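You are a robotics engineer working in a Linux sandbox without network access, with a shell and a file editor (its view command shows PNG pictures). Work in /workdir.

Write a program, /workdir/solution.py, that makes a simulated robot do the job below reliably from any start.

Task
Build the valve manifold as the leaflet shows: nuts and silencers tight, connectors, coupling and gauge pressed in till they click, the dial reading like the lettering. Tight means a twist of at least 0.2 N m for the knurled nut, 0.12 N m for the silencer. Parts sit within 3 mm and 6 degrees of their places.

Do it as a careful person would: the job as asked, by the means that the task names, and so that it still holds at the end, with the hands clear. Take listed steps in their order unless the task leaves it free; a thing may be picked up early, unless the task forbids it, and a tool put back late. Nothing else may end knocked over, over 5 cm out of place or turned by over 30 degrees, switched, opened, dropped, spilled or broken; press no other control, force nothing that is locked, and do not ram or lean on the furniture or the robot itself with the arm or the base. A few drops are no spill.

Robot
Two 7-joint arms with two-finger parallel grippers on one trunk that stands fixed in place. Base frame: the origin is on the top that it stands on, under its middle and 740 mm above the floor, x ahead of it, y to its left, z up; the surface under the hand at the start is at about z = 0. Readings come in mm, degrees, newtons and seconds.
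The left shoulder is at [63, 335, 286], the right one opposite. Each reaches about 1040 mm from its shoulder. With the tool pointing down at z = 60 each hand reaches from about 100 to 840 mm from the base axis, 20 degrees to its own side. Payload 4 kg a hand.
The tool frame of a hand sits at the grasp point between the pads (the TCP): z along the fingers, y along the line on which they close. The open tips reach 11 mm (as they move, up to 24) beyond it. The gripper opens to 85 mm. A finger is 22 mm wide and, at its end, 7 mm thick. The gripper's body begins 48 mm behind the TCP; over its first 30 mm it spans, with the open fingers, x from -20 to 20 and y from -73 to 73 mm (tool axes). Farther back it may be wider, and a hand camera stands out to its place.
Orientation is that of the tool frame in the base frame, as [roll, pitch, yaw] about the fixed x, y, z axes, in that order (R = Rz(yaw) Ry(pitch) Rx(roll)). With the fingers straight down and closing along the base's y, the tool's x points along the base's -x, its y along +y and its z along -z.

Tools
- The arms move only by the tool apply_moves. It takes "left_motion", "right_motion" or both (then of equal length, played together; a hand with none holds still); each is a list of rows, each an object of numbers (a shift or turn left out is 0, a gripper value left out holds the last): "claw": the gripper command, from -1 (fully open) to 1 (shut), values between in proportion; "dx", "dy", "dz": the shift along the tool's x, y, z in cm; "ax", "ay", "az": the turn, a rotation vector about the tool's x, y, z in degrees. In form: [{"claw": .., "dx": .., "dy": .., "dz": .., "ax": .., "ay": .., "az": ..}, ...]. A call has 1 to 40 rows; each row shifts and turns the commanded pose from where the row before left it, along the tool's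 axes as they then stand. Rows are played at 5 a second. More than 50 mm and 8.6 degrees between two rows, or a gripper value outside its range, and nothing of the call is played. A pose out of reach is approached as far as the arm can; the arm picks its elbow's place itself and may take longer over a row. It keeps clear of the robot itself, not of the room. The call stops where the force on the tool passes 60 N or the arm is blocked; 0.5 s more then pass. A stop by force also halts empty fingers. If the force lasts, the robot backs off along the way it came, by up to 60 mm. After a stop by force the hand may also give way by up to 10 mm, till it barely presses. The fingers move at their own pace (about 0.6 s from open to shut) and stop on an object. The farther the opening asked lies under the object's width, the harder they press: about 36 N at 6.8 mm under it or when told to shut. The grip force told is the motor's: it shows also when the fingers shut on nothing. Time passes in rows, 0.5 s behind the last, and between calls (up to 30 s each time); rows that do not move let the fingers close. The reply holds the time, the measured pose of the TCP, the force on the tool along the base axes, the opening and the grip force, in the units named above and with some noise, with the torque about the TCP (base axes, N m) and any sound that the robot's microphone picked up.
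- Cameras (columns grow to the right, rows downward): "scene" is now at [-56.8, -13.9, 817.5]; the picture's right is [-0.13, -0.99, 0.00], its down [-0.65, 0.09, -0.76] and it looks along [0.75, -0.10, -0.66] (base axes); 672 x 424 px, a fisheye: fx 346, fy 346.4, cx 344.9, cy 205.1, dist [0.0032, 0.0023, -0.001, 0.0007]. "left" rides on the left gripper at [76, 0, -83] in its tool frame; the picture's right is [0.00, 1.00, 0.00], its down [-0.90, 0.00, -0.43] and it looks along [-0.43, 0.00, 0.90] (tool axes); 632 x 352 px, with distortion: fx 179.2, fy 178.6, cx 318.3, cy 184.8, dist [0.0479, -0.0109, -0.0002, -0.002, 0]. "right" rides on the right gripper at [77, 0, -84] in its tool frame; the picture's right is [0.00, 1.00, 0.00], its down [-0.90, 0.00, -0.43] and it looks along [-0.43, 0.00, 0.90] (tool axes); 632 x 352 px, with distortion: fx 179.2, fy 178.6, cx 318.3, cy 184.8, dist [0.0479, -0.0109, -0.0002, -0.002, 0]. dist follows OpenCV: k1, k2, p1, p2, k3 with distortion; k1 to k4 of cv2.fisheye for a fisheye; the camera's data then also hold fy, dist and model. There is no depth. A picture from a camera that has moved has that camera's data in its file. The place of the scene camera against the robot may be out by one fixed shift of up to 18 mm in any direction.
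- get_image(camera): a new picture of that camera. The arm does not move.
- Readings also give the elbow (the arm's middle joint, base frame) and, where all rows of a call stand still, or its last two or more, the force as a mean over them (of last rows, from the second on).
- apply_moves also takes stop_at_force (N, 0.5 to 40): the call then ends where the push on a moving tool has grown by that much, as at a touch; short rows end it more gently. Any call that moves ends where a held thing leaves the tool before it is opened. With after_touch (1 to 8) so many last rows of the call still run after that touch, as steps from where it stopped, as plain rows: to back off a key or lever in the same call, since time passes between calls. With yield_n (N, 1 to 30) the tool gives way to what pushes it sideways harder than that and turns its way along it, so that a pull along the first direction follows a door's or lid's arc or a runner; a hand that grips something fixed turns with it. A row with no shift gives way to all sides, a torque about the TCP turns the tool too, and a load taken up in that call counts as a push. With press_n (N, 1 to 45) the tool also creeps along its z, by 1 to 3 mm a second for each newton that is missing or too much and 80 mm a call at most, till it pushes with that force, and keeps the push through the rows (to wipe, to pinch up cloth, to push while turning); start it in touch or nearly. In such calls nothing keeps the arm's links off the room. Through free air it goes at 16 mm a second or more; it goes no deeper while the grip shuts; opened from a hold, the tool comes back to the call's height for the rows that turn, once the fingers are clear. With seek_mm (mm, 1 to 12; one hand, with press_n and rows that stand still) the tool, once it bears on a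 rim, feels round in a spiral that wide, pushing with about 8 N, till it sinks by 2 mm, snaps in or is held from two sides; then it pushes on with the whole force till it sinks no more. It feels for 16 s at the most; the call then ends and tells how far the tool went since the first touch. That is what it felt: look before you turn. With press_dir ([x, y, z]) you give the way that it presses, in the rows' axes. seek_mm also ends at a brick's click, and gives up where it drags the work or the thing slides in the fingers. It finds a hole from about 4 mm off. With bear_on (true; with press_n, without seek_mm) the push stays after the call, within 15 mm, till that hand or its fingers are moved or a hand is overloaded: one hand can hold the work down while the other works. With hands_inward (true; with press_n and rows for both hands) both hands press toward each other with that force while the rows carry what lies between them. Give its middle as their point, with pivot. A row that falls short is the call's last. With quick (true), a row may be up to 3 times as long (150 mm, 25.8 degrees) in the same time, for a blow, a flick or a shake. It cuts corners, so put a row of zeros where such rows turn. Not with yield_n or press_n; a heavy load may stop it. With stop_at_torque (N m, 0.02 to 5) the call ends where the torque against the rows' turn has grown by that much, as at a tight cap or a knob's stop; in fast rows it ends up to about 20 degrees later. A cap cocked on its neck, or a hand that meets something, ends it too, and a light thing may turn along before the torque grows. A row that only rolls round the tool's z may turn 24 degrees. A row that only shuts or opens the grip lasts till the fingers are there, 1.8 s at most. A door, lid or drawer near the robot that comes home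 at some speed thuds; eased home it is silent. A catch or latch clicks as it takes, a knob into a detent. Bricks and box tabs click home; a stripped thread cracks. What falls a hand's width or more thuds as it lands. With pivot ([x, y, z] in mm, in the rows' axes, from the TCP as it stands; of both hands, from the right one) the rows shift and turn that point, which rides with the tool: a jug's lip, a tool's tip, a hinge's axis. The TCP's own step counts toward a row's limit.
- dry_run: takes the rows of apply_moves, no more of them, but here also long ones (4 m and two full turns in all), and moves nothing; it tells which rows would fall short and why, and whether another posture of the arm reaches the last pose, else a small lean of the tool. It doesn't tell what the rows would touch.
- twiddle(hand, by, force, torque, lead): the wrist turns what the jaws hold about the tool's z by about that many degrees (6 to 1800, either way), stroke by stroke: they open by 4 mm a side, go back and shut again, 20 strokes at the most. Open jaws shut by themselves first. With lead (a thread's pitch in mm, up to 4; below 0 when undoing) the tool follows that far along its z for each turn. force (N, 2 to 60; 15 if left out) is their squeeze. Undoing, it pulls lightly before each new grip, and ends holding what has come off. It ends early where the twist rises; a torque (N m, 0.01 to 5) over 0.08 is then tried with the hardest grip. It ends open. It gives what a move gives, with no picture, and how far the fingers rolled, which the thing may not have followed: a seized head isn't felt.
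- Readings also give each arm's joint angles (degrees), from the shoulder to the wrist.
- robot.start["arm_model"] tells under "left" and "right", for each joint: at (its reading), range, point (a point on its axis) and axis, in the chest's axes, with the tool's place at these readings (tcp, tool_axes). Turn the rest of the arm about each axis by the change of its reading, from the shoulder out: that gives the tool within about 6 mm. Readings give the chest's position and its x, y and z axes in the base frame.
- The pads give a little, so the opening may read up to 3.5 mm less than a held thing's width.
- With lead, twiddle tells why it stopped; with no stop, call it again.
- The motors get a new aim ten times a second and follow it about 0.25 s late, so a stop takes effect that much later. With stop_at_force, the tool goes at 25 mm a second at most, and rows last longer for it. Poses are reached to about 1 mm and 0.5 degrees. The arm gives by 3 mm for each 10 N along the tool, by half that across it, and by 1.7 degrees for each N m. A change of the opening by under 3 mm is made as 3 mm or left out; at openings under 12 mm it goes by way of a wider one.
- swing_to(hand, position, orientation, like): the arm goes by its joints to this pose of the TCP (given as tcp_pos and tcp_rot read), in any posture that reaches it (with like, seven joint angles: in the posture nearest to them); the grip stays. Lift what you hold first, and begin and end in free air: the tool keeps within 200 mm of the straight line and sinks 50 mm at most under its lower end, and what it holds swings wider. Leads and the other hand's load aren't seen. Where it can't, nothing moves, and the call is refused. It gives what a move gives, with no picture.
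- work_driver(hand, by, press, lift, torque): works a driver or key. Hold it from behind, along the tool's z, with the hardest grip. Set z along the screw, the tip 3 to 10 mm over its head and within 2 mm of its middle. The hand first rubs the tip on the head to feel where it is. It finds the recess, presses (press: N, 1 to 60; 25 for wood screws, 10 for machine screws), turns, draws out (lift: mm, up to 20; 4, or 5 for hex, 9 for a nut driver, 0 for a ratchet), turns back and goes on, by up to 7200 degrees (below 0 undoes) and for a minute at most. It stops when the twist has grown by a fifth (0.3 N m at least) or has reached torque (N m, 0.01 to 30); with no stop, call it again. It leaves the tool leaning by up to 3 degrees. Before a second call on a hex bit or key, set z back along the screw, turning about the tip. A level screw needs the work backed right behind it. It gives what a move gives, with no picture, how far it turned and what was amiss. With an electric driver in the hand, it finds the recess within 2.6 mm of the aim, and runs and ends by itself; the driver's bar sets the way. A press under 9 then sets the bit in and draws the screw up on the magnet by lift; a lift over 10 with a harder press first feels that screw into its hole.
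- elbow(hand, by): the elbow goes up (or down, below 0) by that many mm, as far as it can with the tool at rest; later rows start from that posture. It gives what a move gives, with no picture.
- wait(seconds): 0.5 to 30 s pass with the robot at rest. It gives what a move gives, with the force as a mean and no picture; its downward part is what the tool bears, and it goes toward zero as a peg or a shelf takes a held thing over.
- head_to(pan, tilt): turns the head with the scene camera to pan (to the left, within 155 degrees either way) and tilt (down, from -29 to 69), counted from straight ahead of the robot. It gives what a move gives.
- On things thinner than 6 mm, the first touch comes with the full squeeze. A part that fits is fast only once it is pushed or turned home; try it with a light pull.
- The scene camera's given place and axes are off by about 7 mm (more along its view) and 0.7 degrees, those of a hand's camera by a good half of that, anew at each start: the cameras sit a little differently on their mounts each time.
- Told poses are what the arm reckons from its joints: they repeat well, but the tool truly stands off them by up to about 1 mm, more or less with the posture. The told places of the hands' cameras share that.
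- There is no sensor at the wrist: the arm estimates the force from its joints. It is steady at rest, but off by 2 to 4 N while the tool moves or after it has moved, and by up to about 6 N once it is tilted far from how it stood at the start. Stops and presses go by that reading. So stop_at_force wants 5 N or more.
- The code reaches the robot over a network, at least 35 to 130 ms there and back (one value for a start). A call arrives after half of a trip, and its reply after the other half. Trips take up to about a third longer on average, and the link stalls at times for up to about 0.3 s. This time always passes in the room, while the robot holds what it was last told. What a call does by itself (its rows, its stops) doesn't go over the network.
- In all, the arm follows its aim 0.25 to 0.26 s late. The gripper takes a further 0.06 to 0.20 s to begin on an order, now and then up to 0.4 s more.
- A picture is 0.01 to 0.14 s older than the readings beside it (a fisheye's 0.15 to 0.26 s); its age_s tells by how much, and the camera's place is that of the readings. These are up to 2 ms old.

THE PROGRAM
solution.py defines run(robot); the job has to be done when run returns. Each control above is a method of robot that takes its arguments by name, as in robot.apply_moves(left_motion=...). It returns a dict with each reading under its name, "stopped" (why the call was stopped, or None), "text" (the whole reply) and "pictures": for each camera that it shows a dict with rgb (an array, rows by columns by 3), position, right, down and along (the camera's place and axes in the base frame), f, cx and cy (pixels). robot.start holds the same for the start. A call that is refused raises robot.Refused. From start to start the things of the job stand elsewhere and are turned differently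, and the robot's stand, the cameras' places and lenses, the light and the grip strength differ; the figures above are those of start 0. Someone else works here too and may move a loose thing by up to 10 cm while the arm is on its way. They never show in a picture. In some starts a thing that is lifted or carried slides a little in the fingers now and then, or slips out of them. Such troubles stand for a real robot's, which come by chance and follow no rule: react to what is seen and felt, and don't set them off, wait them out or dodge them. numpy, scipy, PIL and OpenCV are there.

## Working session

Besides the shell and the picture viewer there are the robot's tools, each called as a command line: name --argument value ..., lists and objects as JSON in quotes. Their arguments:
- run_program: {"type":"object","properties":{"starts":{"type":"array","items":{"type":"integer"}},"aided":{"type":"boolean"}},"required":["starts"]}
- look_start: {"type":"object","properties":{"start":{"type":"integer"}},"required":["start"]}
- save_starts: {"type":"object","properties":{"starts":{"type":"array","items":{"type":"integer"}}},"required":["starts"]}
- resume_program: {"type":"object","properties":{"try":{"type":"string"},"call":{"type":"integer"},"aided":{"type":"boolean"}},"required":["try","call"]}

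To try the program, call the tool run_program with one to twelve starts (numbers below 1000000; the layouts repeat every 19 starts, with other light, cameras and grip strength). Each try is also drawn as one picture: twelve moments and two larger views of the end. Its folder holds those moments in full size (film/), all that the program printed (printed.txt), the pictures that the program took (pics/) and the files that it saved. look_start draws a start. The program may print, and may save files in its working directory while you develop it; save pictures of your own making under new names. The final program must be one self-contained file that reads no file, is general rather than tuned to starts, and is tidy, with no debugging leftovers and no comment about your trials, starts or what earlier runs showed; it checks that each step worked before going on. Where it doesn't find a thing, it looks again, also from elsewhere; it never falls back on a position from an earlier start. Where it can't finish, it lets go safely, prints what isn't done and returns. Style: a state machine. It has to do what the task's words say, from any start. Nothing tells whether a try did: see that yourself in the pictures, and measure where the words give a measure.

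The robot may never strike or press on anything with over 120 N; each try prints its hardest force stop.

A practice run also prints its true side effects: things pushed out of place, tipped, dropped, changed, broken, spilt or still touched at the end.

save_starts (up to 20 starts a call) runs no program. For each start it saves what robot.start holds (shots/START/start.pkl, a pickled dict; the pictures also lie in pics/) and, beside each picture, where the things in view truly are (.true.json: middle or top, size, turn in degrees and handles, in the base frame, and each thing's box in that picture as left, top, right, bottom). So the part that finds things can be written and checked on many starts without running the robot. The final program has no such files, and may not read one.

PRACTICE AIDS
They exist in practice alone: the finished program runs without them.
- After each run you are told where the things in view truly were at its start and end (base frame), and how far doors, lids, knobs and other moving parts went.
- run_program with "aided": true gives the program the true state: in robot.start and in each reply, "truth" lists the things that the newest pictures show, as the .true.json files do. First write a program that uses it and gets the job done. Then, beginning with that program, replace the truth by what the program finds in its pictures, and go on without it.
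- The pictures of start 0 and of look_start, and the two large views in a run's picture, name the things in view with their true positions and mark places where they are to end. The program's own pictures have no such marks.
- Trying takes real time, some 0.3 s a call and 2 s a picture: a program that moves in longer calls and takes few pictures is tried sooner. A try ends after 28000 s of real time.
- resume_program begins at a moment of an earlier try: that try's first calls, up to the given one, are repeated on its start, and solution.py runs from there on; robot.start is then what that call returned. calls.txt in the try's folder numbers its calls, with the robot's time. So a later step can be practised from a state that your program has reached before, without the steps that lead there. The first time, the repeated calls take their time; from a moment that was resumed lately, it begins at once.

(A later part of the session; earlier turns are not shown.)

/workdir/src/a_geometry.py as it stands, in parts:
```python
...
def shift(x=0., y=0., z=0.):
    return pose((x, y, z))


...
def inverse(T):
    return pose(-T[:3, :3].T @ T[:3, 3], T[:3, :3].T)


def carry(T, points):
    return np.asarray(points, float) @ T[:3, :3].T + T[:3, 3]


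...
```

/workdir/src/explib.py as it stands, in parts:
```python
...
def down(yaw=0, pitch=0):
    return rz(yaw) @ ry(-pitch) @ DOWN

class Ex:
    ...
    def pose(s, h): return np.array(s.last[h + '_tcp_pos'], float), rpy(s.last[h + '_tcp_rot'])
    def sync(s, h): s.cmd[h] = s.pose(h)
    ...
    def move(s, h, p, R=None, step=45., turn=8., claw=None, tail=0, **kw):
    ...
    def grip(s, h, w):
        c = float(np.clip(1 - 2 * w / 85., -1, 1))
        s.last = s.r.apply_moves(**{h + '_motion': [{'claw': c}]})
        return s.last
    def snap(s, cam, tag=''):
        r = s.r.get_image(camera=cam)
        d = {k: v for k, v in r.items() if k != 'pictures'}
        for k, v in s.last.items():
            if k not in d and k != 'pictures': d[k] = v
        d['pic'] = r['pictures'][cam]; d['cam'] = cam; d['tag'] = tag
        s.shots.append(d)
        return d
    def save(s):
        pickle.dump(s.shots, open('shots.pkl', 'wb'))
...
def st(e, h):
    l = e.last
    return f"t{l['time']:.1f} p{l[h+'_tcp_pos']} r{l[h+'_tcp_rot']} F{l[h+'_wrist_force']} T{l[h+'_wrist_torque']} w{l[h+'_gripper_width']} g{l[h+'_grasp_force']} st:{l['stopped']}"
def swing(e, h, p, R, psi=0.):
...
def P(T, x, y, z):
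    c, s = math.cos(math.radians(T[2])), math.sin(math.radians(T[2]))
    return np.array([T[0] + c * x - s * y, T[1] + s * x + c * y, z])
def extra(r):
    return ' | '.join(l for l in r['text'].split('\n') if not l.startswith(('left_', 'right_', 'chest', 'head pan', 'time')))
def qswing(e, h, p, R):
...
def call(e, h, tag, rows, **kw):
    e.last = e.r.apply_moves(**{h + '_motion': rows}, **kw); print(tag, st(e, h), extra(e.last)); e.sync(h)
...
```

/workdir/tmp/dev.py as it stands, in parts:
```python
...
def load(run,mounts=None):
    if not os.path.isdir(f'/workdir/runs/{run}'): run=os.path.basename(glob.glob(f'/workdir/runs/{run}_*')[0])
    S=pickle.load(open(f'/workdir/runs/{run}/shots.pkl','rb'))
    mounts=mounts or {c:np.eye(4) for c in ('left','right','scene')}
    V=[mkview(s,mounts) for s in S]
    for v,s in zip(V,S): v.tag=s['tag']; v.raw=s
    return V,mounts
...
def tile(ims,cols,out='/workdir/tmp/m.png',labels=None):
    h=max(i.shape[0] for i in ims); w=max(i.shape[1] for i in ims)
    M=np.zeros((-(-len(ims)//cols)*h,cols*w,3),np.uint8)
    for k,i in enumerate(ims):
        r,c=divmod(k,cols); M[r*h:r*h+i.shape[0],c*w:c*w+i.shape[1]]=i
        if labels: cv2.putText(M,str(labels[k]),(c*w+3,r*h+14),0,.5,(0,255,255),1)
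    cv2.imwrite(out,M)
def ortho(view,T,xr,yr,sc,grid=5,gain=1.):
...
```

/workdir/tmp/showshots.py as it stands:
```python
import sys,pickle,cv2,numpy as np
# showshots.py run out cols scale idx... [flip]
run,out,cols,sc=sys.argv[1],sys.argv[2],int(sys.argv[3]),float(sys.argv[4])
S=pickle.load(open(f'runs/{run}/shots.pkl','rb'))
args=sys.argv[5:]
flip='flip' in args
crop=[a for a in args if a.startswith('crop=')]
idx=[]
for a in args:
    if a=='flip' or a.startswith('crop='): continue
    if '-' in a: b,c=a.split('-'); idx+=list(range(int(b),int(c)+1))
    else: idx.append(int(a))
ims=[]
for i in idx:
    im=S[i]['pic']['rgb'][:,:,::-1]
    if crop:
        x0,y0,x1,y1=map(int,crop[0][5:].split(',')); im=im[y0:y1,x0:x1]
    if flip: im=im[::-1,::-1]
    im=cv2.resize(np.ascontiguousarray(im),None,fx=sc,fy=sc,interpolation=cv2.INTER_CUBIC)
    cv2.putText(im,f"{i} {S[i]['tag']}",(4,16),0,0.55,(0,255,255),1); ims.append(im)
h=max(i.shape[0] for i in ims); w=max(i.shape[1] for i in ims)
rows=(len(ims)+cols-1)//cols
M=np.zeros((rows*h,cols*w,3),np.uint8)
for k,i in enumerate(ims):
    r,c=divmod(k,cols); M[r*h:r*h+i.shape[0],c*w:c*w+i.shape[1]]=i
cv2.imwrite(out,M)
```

```bash
cd /workdir; grep -n twiddle runs/005_start16/calls.txt; python3 tmp/showshots.py 005_start16 tmp/m.png 3 1 0 2 4 6 7 8 9 10 11 12 13 16
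```

```text
46:46 138.4 s twiddle
48:48 141.2 s twiddle
50:50 143.4 s twiddle
```

View /workdir/tmp/m.png

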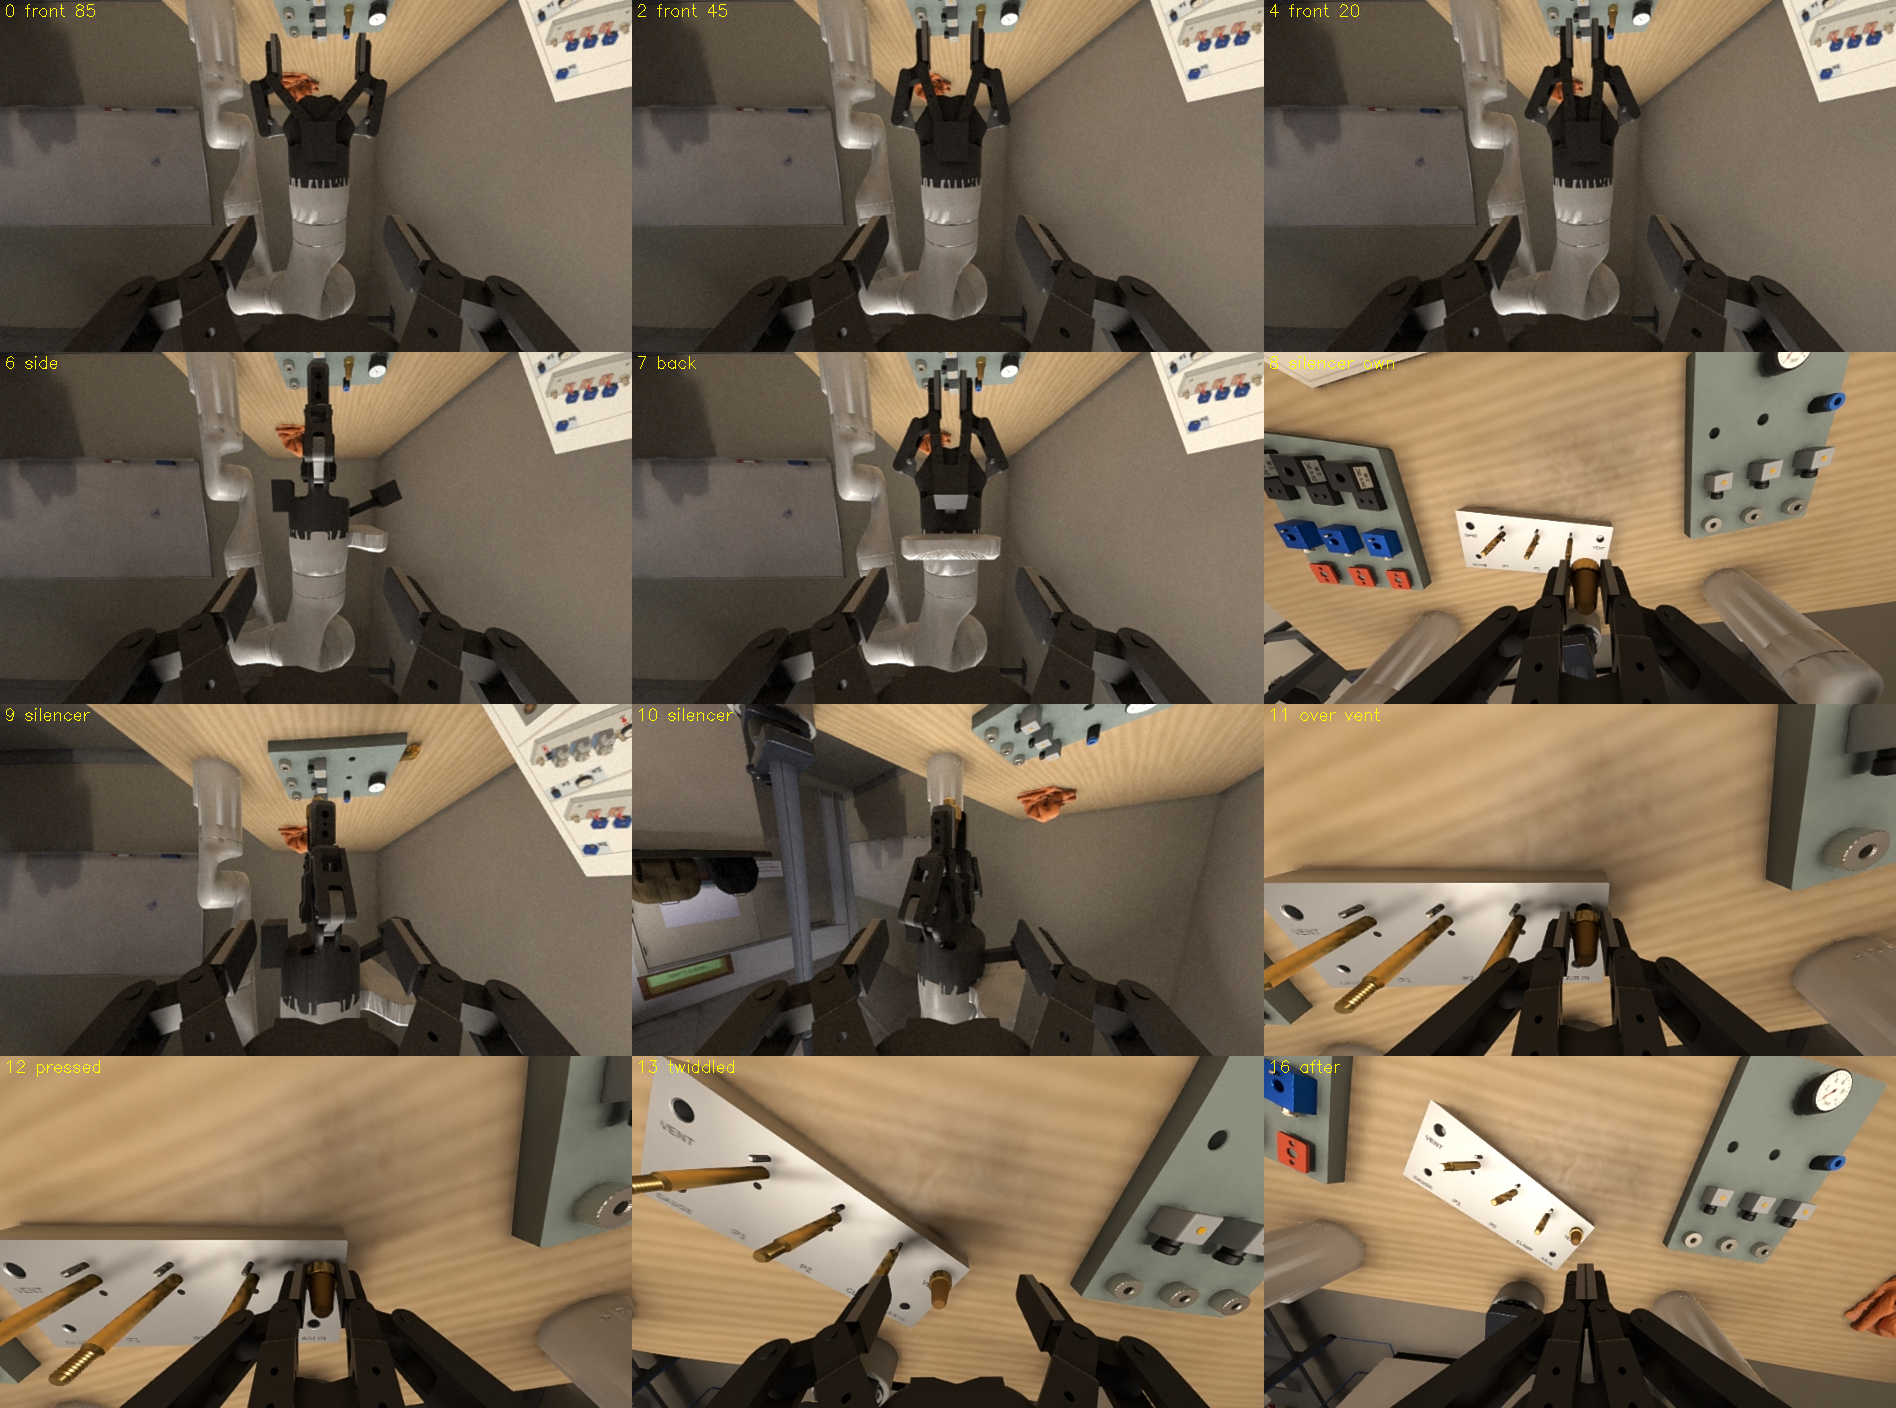

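```bash
cd /workdir; cat > tmp/g1.py <<'E'
exec(open('/workdir/tmp/dev.py').read())
V,M=load('005',pickle.load(open('tmp/m004.pkl','rb')))
YZ=pose((0,0,0),np.array([[0,0,1],[1,0,0],[0,1,0.]])); XZ=pose((0,0,0),np.array([[1,0,0],[0,0,-1],[0,1,0.]]))
ims=[]
for i in (0,2,4):
    v=V[i]; T=v.tools['right']; e=carry(inverse(T),v.eye); print(e)
    ims.append(ortho(v,T@shift(x=np.sign(e[0])*12)@YZ,(-85,85),(-170,35),4,10,2.2))
v=V[6]; T=v.tools['right']; e=carry(inverse(T),v.eye); print(e)
ims.append(ortho(v,T@shift(y=np.sign(e[1])*10)@XZ,(-70,110),(-260,35),2.8,10,2.2))
v=V[7]; T=v.tools['right']; e=carry(inverse(T),v.eye); print(e)
ims.append(ortho(v,T@shift(x=80)@YZ,(-85,85),(-260,35),2.8,10,2.2))
v=V[9]; T=v.tools['right']; e=carry(inverse(T),v.eye); print(e)
ims.append(ortho(v,T@shift(y=np.sign(e[1])*20)@XZ,(-70,100),(-150,45),4,10,2.2))
tile(ims,3)
E
python3 tmp/g1.py
```

```text
[-223.62   -0.97 -109.87]
[-223.62    0.98 -109.87]
[-223.62    0.98 -109.87]
[  -0.88 -224.4  -108.8 ]
[ 224.22   -0.3  -110.38]
[ -30.78 -171.15  -50.29]
```

View /workdir/tmp/m.png

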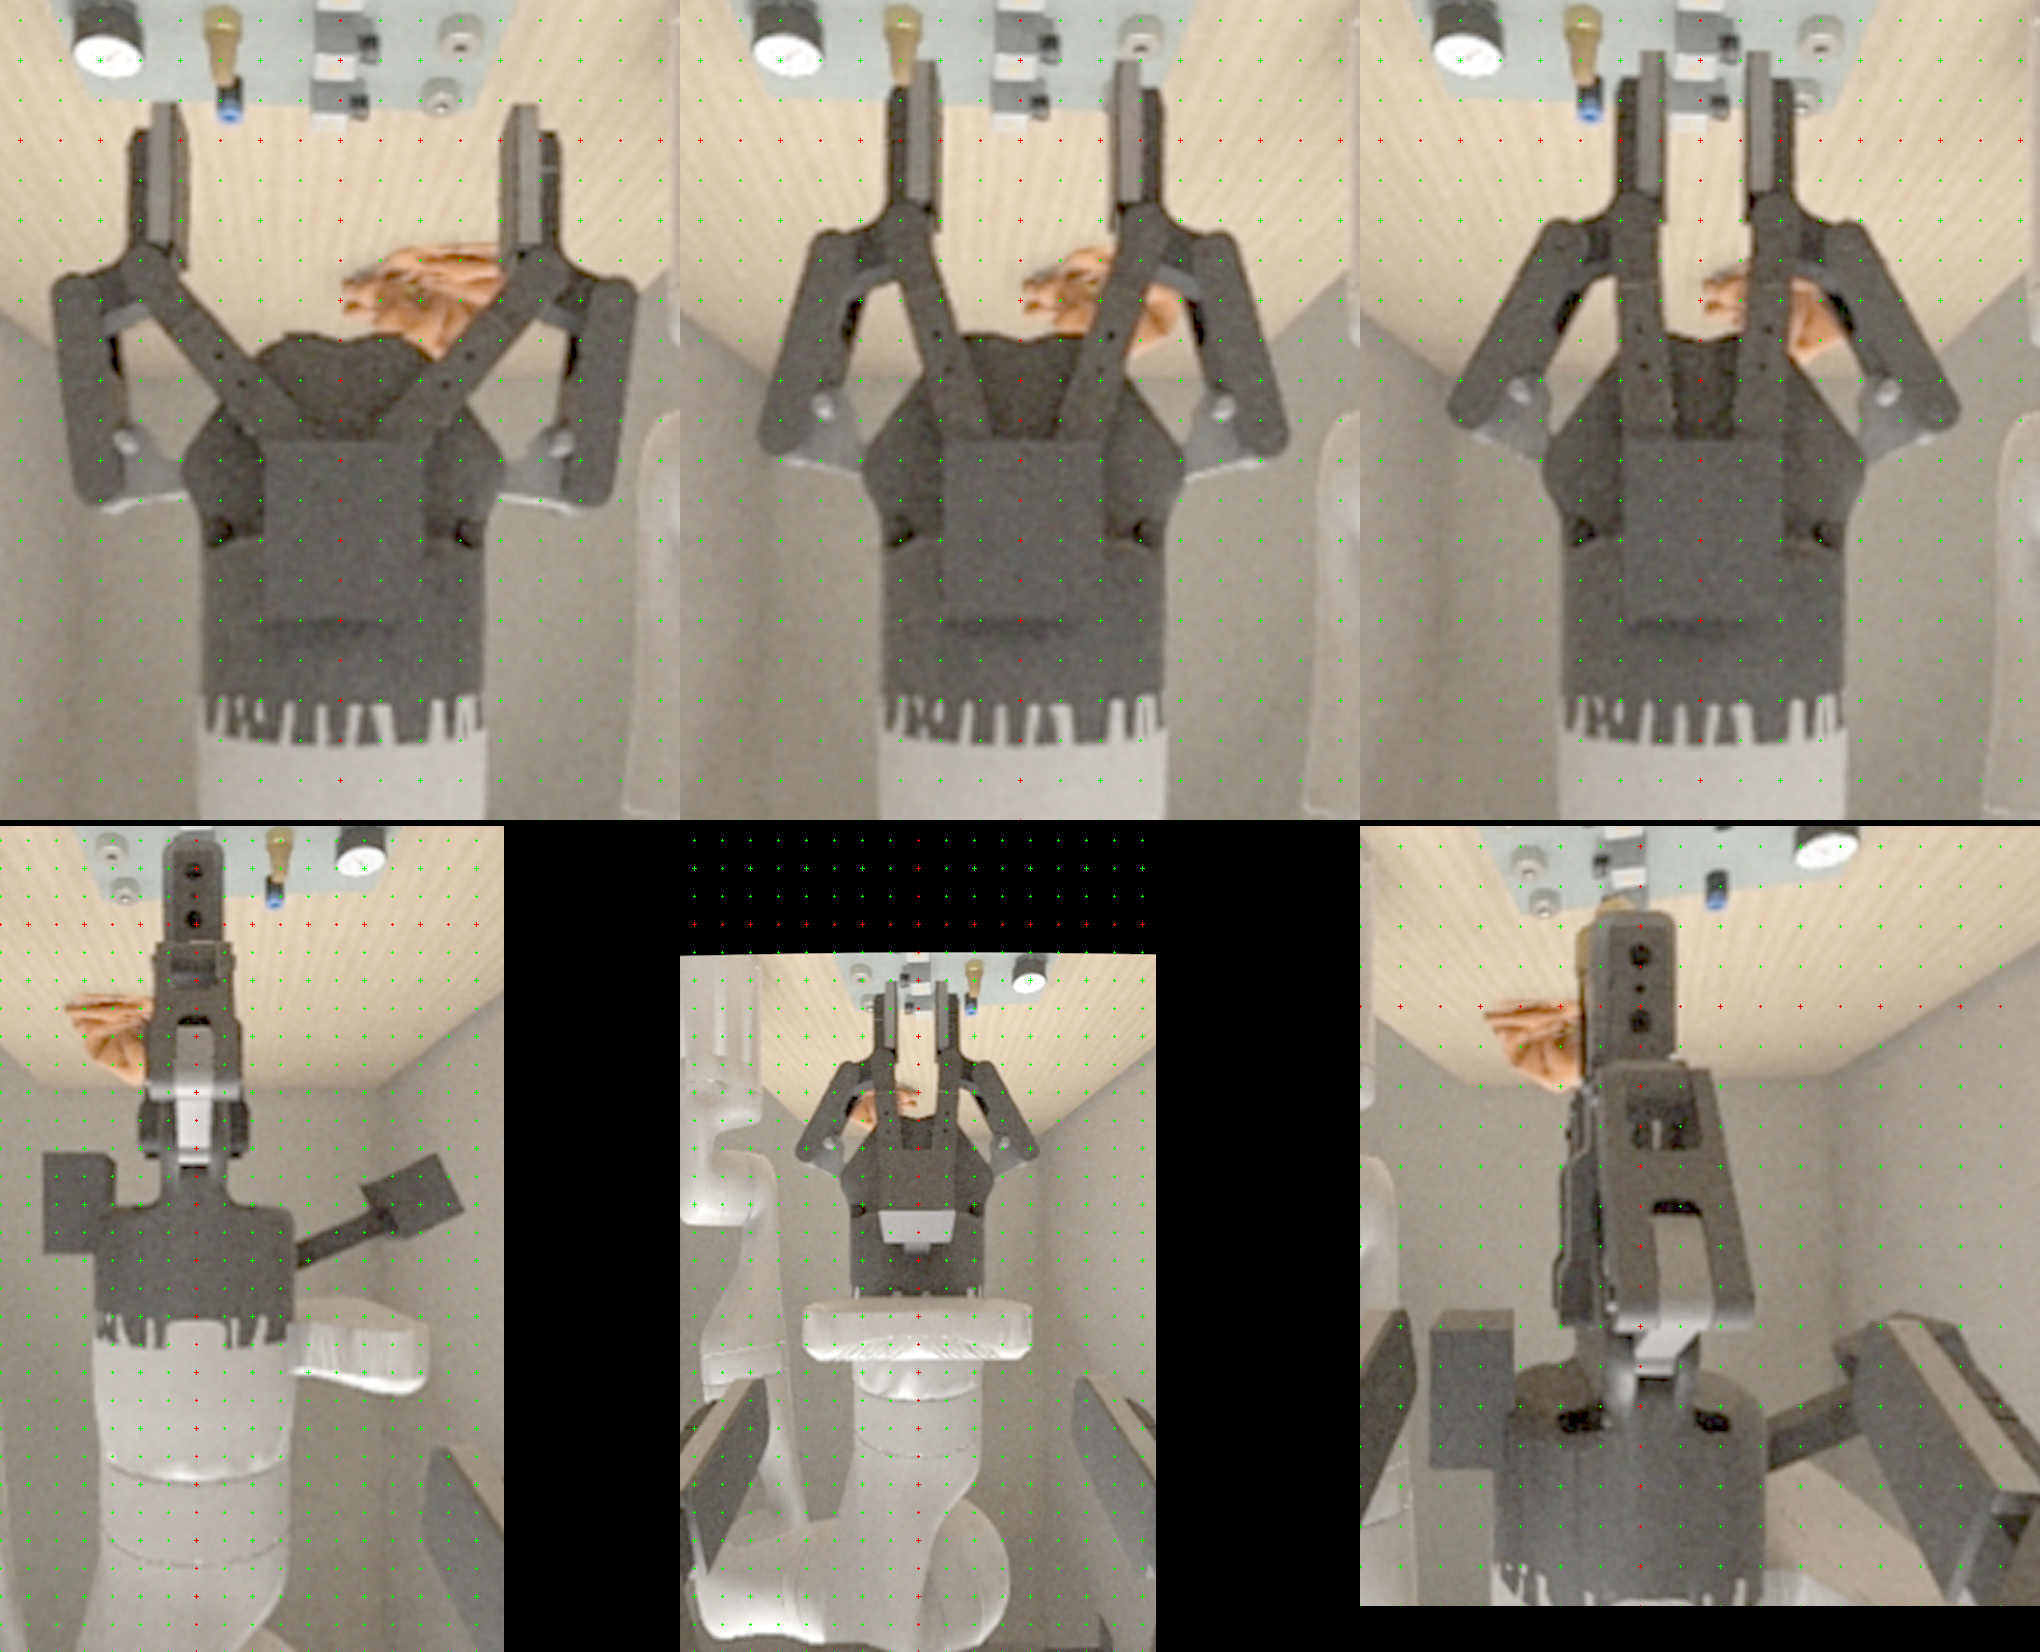

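```bash
cd /workdir; sed -n 36,46p runs/005_start16/calls.txt | tr '\n' ';'; cat > src/e4.py <<'E'

def run(robot):
    e = Ex(robot); h = 'right'
    PL = {'left': (234.97, 35.74, -106.61), 'right': (236.42, 35.99, -106.51)}
    p = P(PL[h], 111, 30, 26 + 2 + 24); y0 = 163.5 + 8.6 - 90 + 48
    e.move(h, p + [0, 0, 60]); R = down(y0)
    e.move(h, p + [0, 0, 60], R); e.move(h, p + [0, 0, 16], tail=1); print(st(e, h))
    e.move(h, p + [0, 0, -1], step=3, stop_at_force=8); print('touch', st(e, h)); e.sync(h)
    call(e, h, 'press', [{'dx': 0.}] * 4, press_n=6)
    c = lambda w: 1 - 2 * w / 85.
    for k in range(22):
        call(e, h, f'turn {k}', [{'az': 16.}] * 6, press_n=5, stop_at_torque=0.25)
        stop = e.last['stopped']
        yaw = (e.last[h + '_tcp_rot'][2] + 180); back = (y0 - yaw + 180) % 360 - 180; n = max(1, int(abs(back) / 23) + 1)
        if k % 5 == 0 or stop: e.snap(h, f'turn {k}')
        e.last = robot.apply_moves(right_motion=[{'claw': c(31)}] + [{'az': -back / n}] * n + [{'dx': 0.}, {'claw': c(19)}])
        print('    back', st(e, h))
    e.grip(h, 35); e.sync(h)
    e.move(h, e.cmd[h][0] + [0, 0, 100], tail=1); e.snap(h, 'after')
    e.save()
E
sed -i "s/if not l.startswith(('left_', 'right_', 'chest', 'head pan', 'time'))/if not l.startswith(('left_', 'right_', 'chest', 'head pan', 'time', 'stopped in', 'stopped:')) and 'joints allow' not in l/; s/st:{l\['stopped'\]}/st:{str(l['stopped'])[:95]}/" src/explib.py
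cat src/explib.py src/e4.py > solution.py
```

```text
36 82.0 s swing_to;37 83.0 s apply_moves;38 83.0 s get_image;39 88.2 s swing_to;40 89.8 s swing_to;41 91.2 s apply_moves;42 91.3 s get_image;43 92.8 s apply_moves;44 94.4 s apply_moves;45 94.5 s get_image;46 138.4 s twiddle;
```

resume_program --try "005_start16" --call 40

```text
start 16: the program ran to its end; ended at 224 s after 66 calls; force stops 0; side effects: none; picture: runs/006_start16/film.png
truly, at the start (base frame, mm): valve manifold middle [235.0, 35.0, 49.0], turned -107.0 degrees; seal plate middle [253.0, 420.0, 31.0], turned -108.0 degrees; valve body middle [325.0, 397.0, 37.0], turned -108.0 degrees; solenoid coil middle [418.0, 368.0, 38.0], turned -108.0 degrees; seal plate middle [235.0, 362.0, 31.0], turned -108.0 degrees; valve body middle [306.0, 339.0, 37.0], turned -108.0 degrees; solenoid coil middle [400.0, 310.0, 38.0], turned -108.0 degrees; seal plate middle [216.0, 304.0, 31.0], turned -108.0 degrees; valve body middle [288.0, 281.0, 37.0], turned -108.0 degrees; solenoid coil middle [381.0, 252.0, 38.0], turned -108.0 degrees; knurled nut middle [227.0, -267.0, 29.0], turned -176.0 degrees; coil connector middle [293.0, -263.0, 31.0], turned -86.0 degrees; knurled nut middle [231.0, -328.0, 29.0], turned -176.0 degrees; coil connector middle [297.0, -324.0, 31.0], turned -86.0 degrees; knurled nut middle [235.0, -389.0, 29.0], turned -176.0 degrees; coil connector middle [301.0, -384.0, 31.0], turned -86.0 degrees
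truly, at the end (base frame, mm): valve manifold middle [235.0, 35.0, 49.0], turned -107.0 degrees; seal plate middle [253.0, 420.0, 31.0], turned -108.0 degrees; valve body middle [325.0, 397.0, 37.0], turned -108.0 degrees; solenoid coil middle [418.0, 368.0, 38.0], turned -108.0 degrees; seal plate middle [235.0, 362.0, 31.0], turned -108.0 degrees; valve body middle [306.0, 339.0, 37.0], turned -108.0 degrees; solenoid coil middle [400.0, 310.0, 38.0], turned -108.0 degrees; seal plate middle [216.0, 304.0, 31.0], turned -108.0 degrees; valve body middle [288.0, 281.0, 37.0], turned -108.0 degrees; solenoid coil middle [381.0, 252.0, 38.0], turned -108.0 degrees; knurled nut middle [227.0, -267.0, 29.0], turned -176.0 degrees; coil connector middle [293.0, -263.0, 31.0], turned -86.0 degrees; knurled nut middle [231.0, -328.0, 29.0], turned -176.0 degrees; coil connector middle [297.0, -324.0, 31.0], turned -86.0 degrees; knurled nut middle [235.0, -389.0, 29.0], turned -176.0 degrees; coil connector middle [301.0, -384.0, 31.0], turned -86.0 degrees
175.7 p[232.9, -78.6, 52.4] r[179.9, 0.0, -49.9] F[-1.5, 0.4, -0.1] T[0.06, -0.23, -0.03] w22.9 g17.8 st:None
turn 14 t178.1 p[233.2, -78.7, 52.3] r[-179.9, 0.1, -108.1] F[-1.7, 0.2, -0.2] T[0.05, -0.2, 0.07] w22.9 g17.9 st:stopped in row 5 (right hand): the torque grew by the amount asked; the commanded pose is now t 
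    back t180.8 p[233.4, -79.1, 52.3] r[-180.0, -0.1, -49.6] F[-1.1, -0.9, -0.3] T[0.1, -0.19, -0.13] w22.9 g17.9 st:None
turn 15 t183.3 p[233.1, -79.3, 52.1] r[180.0, 0.0, -109.5] F[-0.6, -0.9, 0.0] T[0.11, -0.06, -0.03] w22.9 g18.3 st:stopped in row 5 (right hand): the torque grew by the amount asked; the commanded pose is now t 
    back t185.9 p[233.0, -78.8, 52.2] r[-179.8, 0.0, -50.1] F[-0.8, 1.7, 0.1] T[0.15, -0.14, 0.04] w22.9 g18.1 st:None
turn 16 t190.6 p[233.3, -79.0, 52.1] r[-180.0, 0.1, -146.0] F[-1.7, -1.3, 6.2] T[0.07, -0.25, 0.07] w22.4 g18.2 st:None 
    back t194.1 p[232.9, -78.6, 52.1] r[-179.8, 0.1, -49.6] F[-1.1, -0.5, 4.3] T[0.19, -0.16, -0.12] w22.9 g16.6 st:None
turn 17 t196.6 p[233.2, -78.8, 52.1] r[-179.9, 0.1, -90.4] F[-0.8, -1.1, 0.6] T[0.14, -0.25, -0.06] w22.9 g16.6 st:stopped in row 3 (right hand): the torque grew by the amount asked; the commanded pose is now t 
    back t199.1 p[233.0, -78.6, 52.2] r[179.9, -0.1, -50.0] F[-0.9, -0.1, -0.5] T[0.05, -0.25, 0.09] w22.4 g17.6 st:None
turn 18 t203.0 p[233.5, -78.8, 52.1] r[-180.0, 0.1, -146.0] F[-1.6, -0.9, 6.6] T[-0.01, -0.06, -0.07] w22.4 g18.0 st:None 
    back t206.7 p[233.2, -78.9, 52.1] r[-179.8, 0.1, -49.6] F[-1.4, -1.8, 5.7] T[0.08, -0.23, 0.03] w22.9 g17.5 st:None
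turn 19 t210.6 p[233.3, -79.0, 52.1] r[180.0, 0.1, -145.8] F[-0.8, -0.6, 4.1] T[0.11, -0.37, -0.01] w22.9 g17.2 st:None 
    back t214.3 p[232.7, -78.4, 52.4] r[-179.8, 0.2, -49.9] F[-2.5, -0.2, 3.1] T[0.0, -0.03, -0.09] w22.9 g17.5 st:None
turn 20 t216.0 p[232.8, -78.4, 52.4] r[-179.9, 0.1, -70.9] F[-0.9, -0.4, -0.3] T[0.05, -0.4, 0.02] w22.9 g17.1 st:stopped in row 2 (right hand): the torque grew by the amount asked; the commanded pose is now t 
    back t218.2 p[232.6, -78.4, 52.4] r[180.0, 0.0, -49.9] F[-0.4, -0.4, -0.4] T[-0.02, -0.24, -0.21] w22.9 g18.1 st:None
turn 21 t219.7 p[232.9, -78.6, 52.4] r[-179.9, 0.1, -69.3] F[0.1, -0.3, -0.6] T[0.11, -0.21, -0.19] w22.4 g17.9 st:stopped in row 2 (right hand): the torque grew by the amount asked; the commanded pose is now t 
    back t222.0 p[232.7, -78.6, 52.4] r[-179.9, 0.0, -49.5] F[-1.5, -0.1, -0.6] T[0.03, -0.26, -0.06] w22.9 g18.3 st:None
```

```bash
cd /workdir; ls; ls src tmp runs | head -120; wc -l src/*
```

```text
pics
runs
shots
solution.py
src
start0
tmp
runs:
002_start1
003_start1
004_start16
005_start16
006_start16

src:
a_geometry.py
b_models.py
c_vision.py
cam.py
e1.py
e2.py
e3.py
e4.py
explib.py

tmp:
c1.py
c2.py
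c3.py
dev.py
g1.py
k1.py
m.png
m004.pkl
m2.png
mont.py
o1.py
ortho.py
showshots.py
  230 src/a_geometry.py
   30 src/b_models.py
  211 src/c_vision.py
   17 src/cam.py
   36 src/e1.py
   43 src/e2.py
   28 src/e3.py
   20 src/e4.py
  120 src/explib.py
  735 total
```

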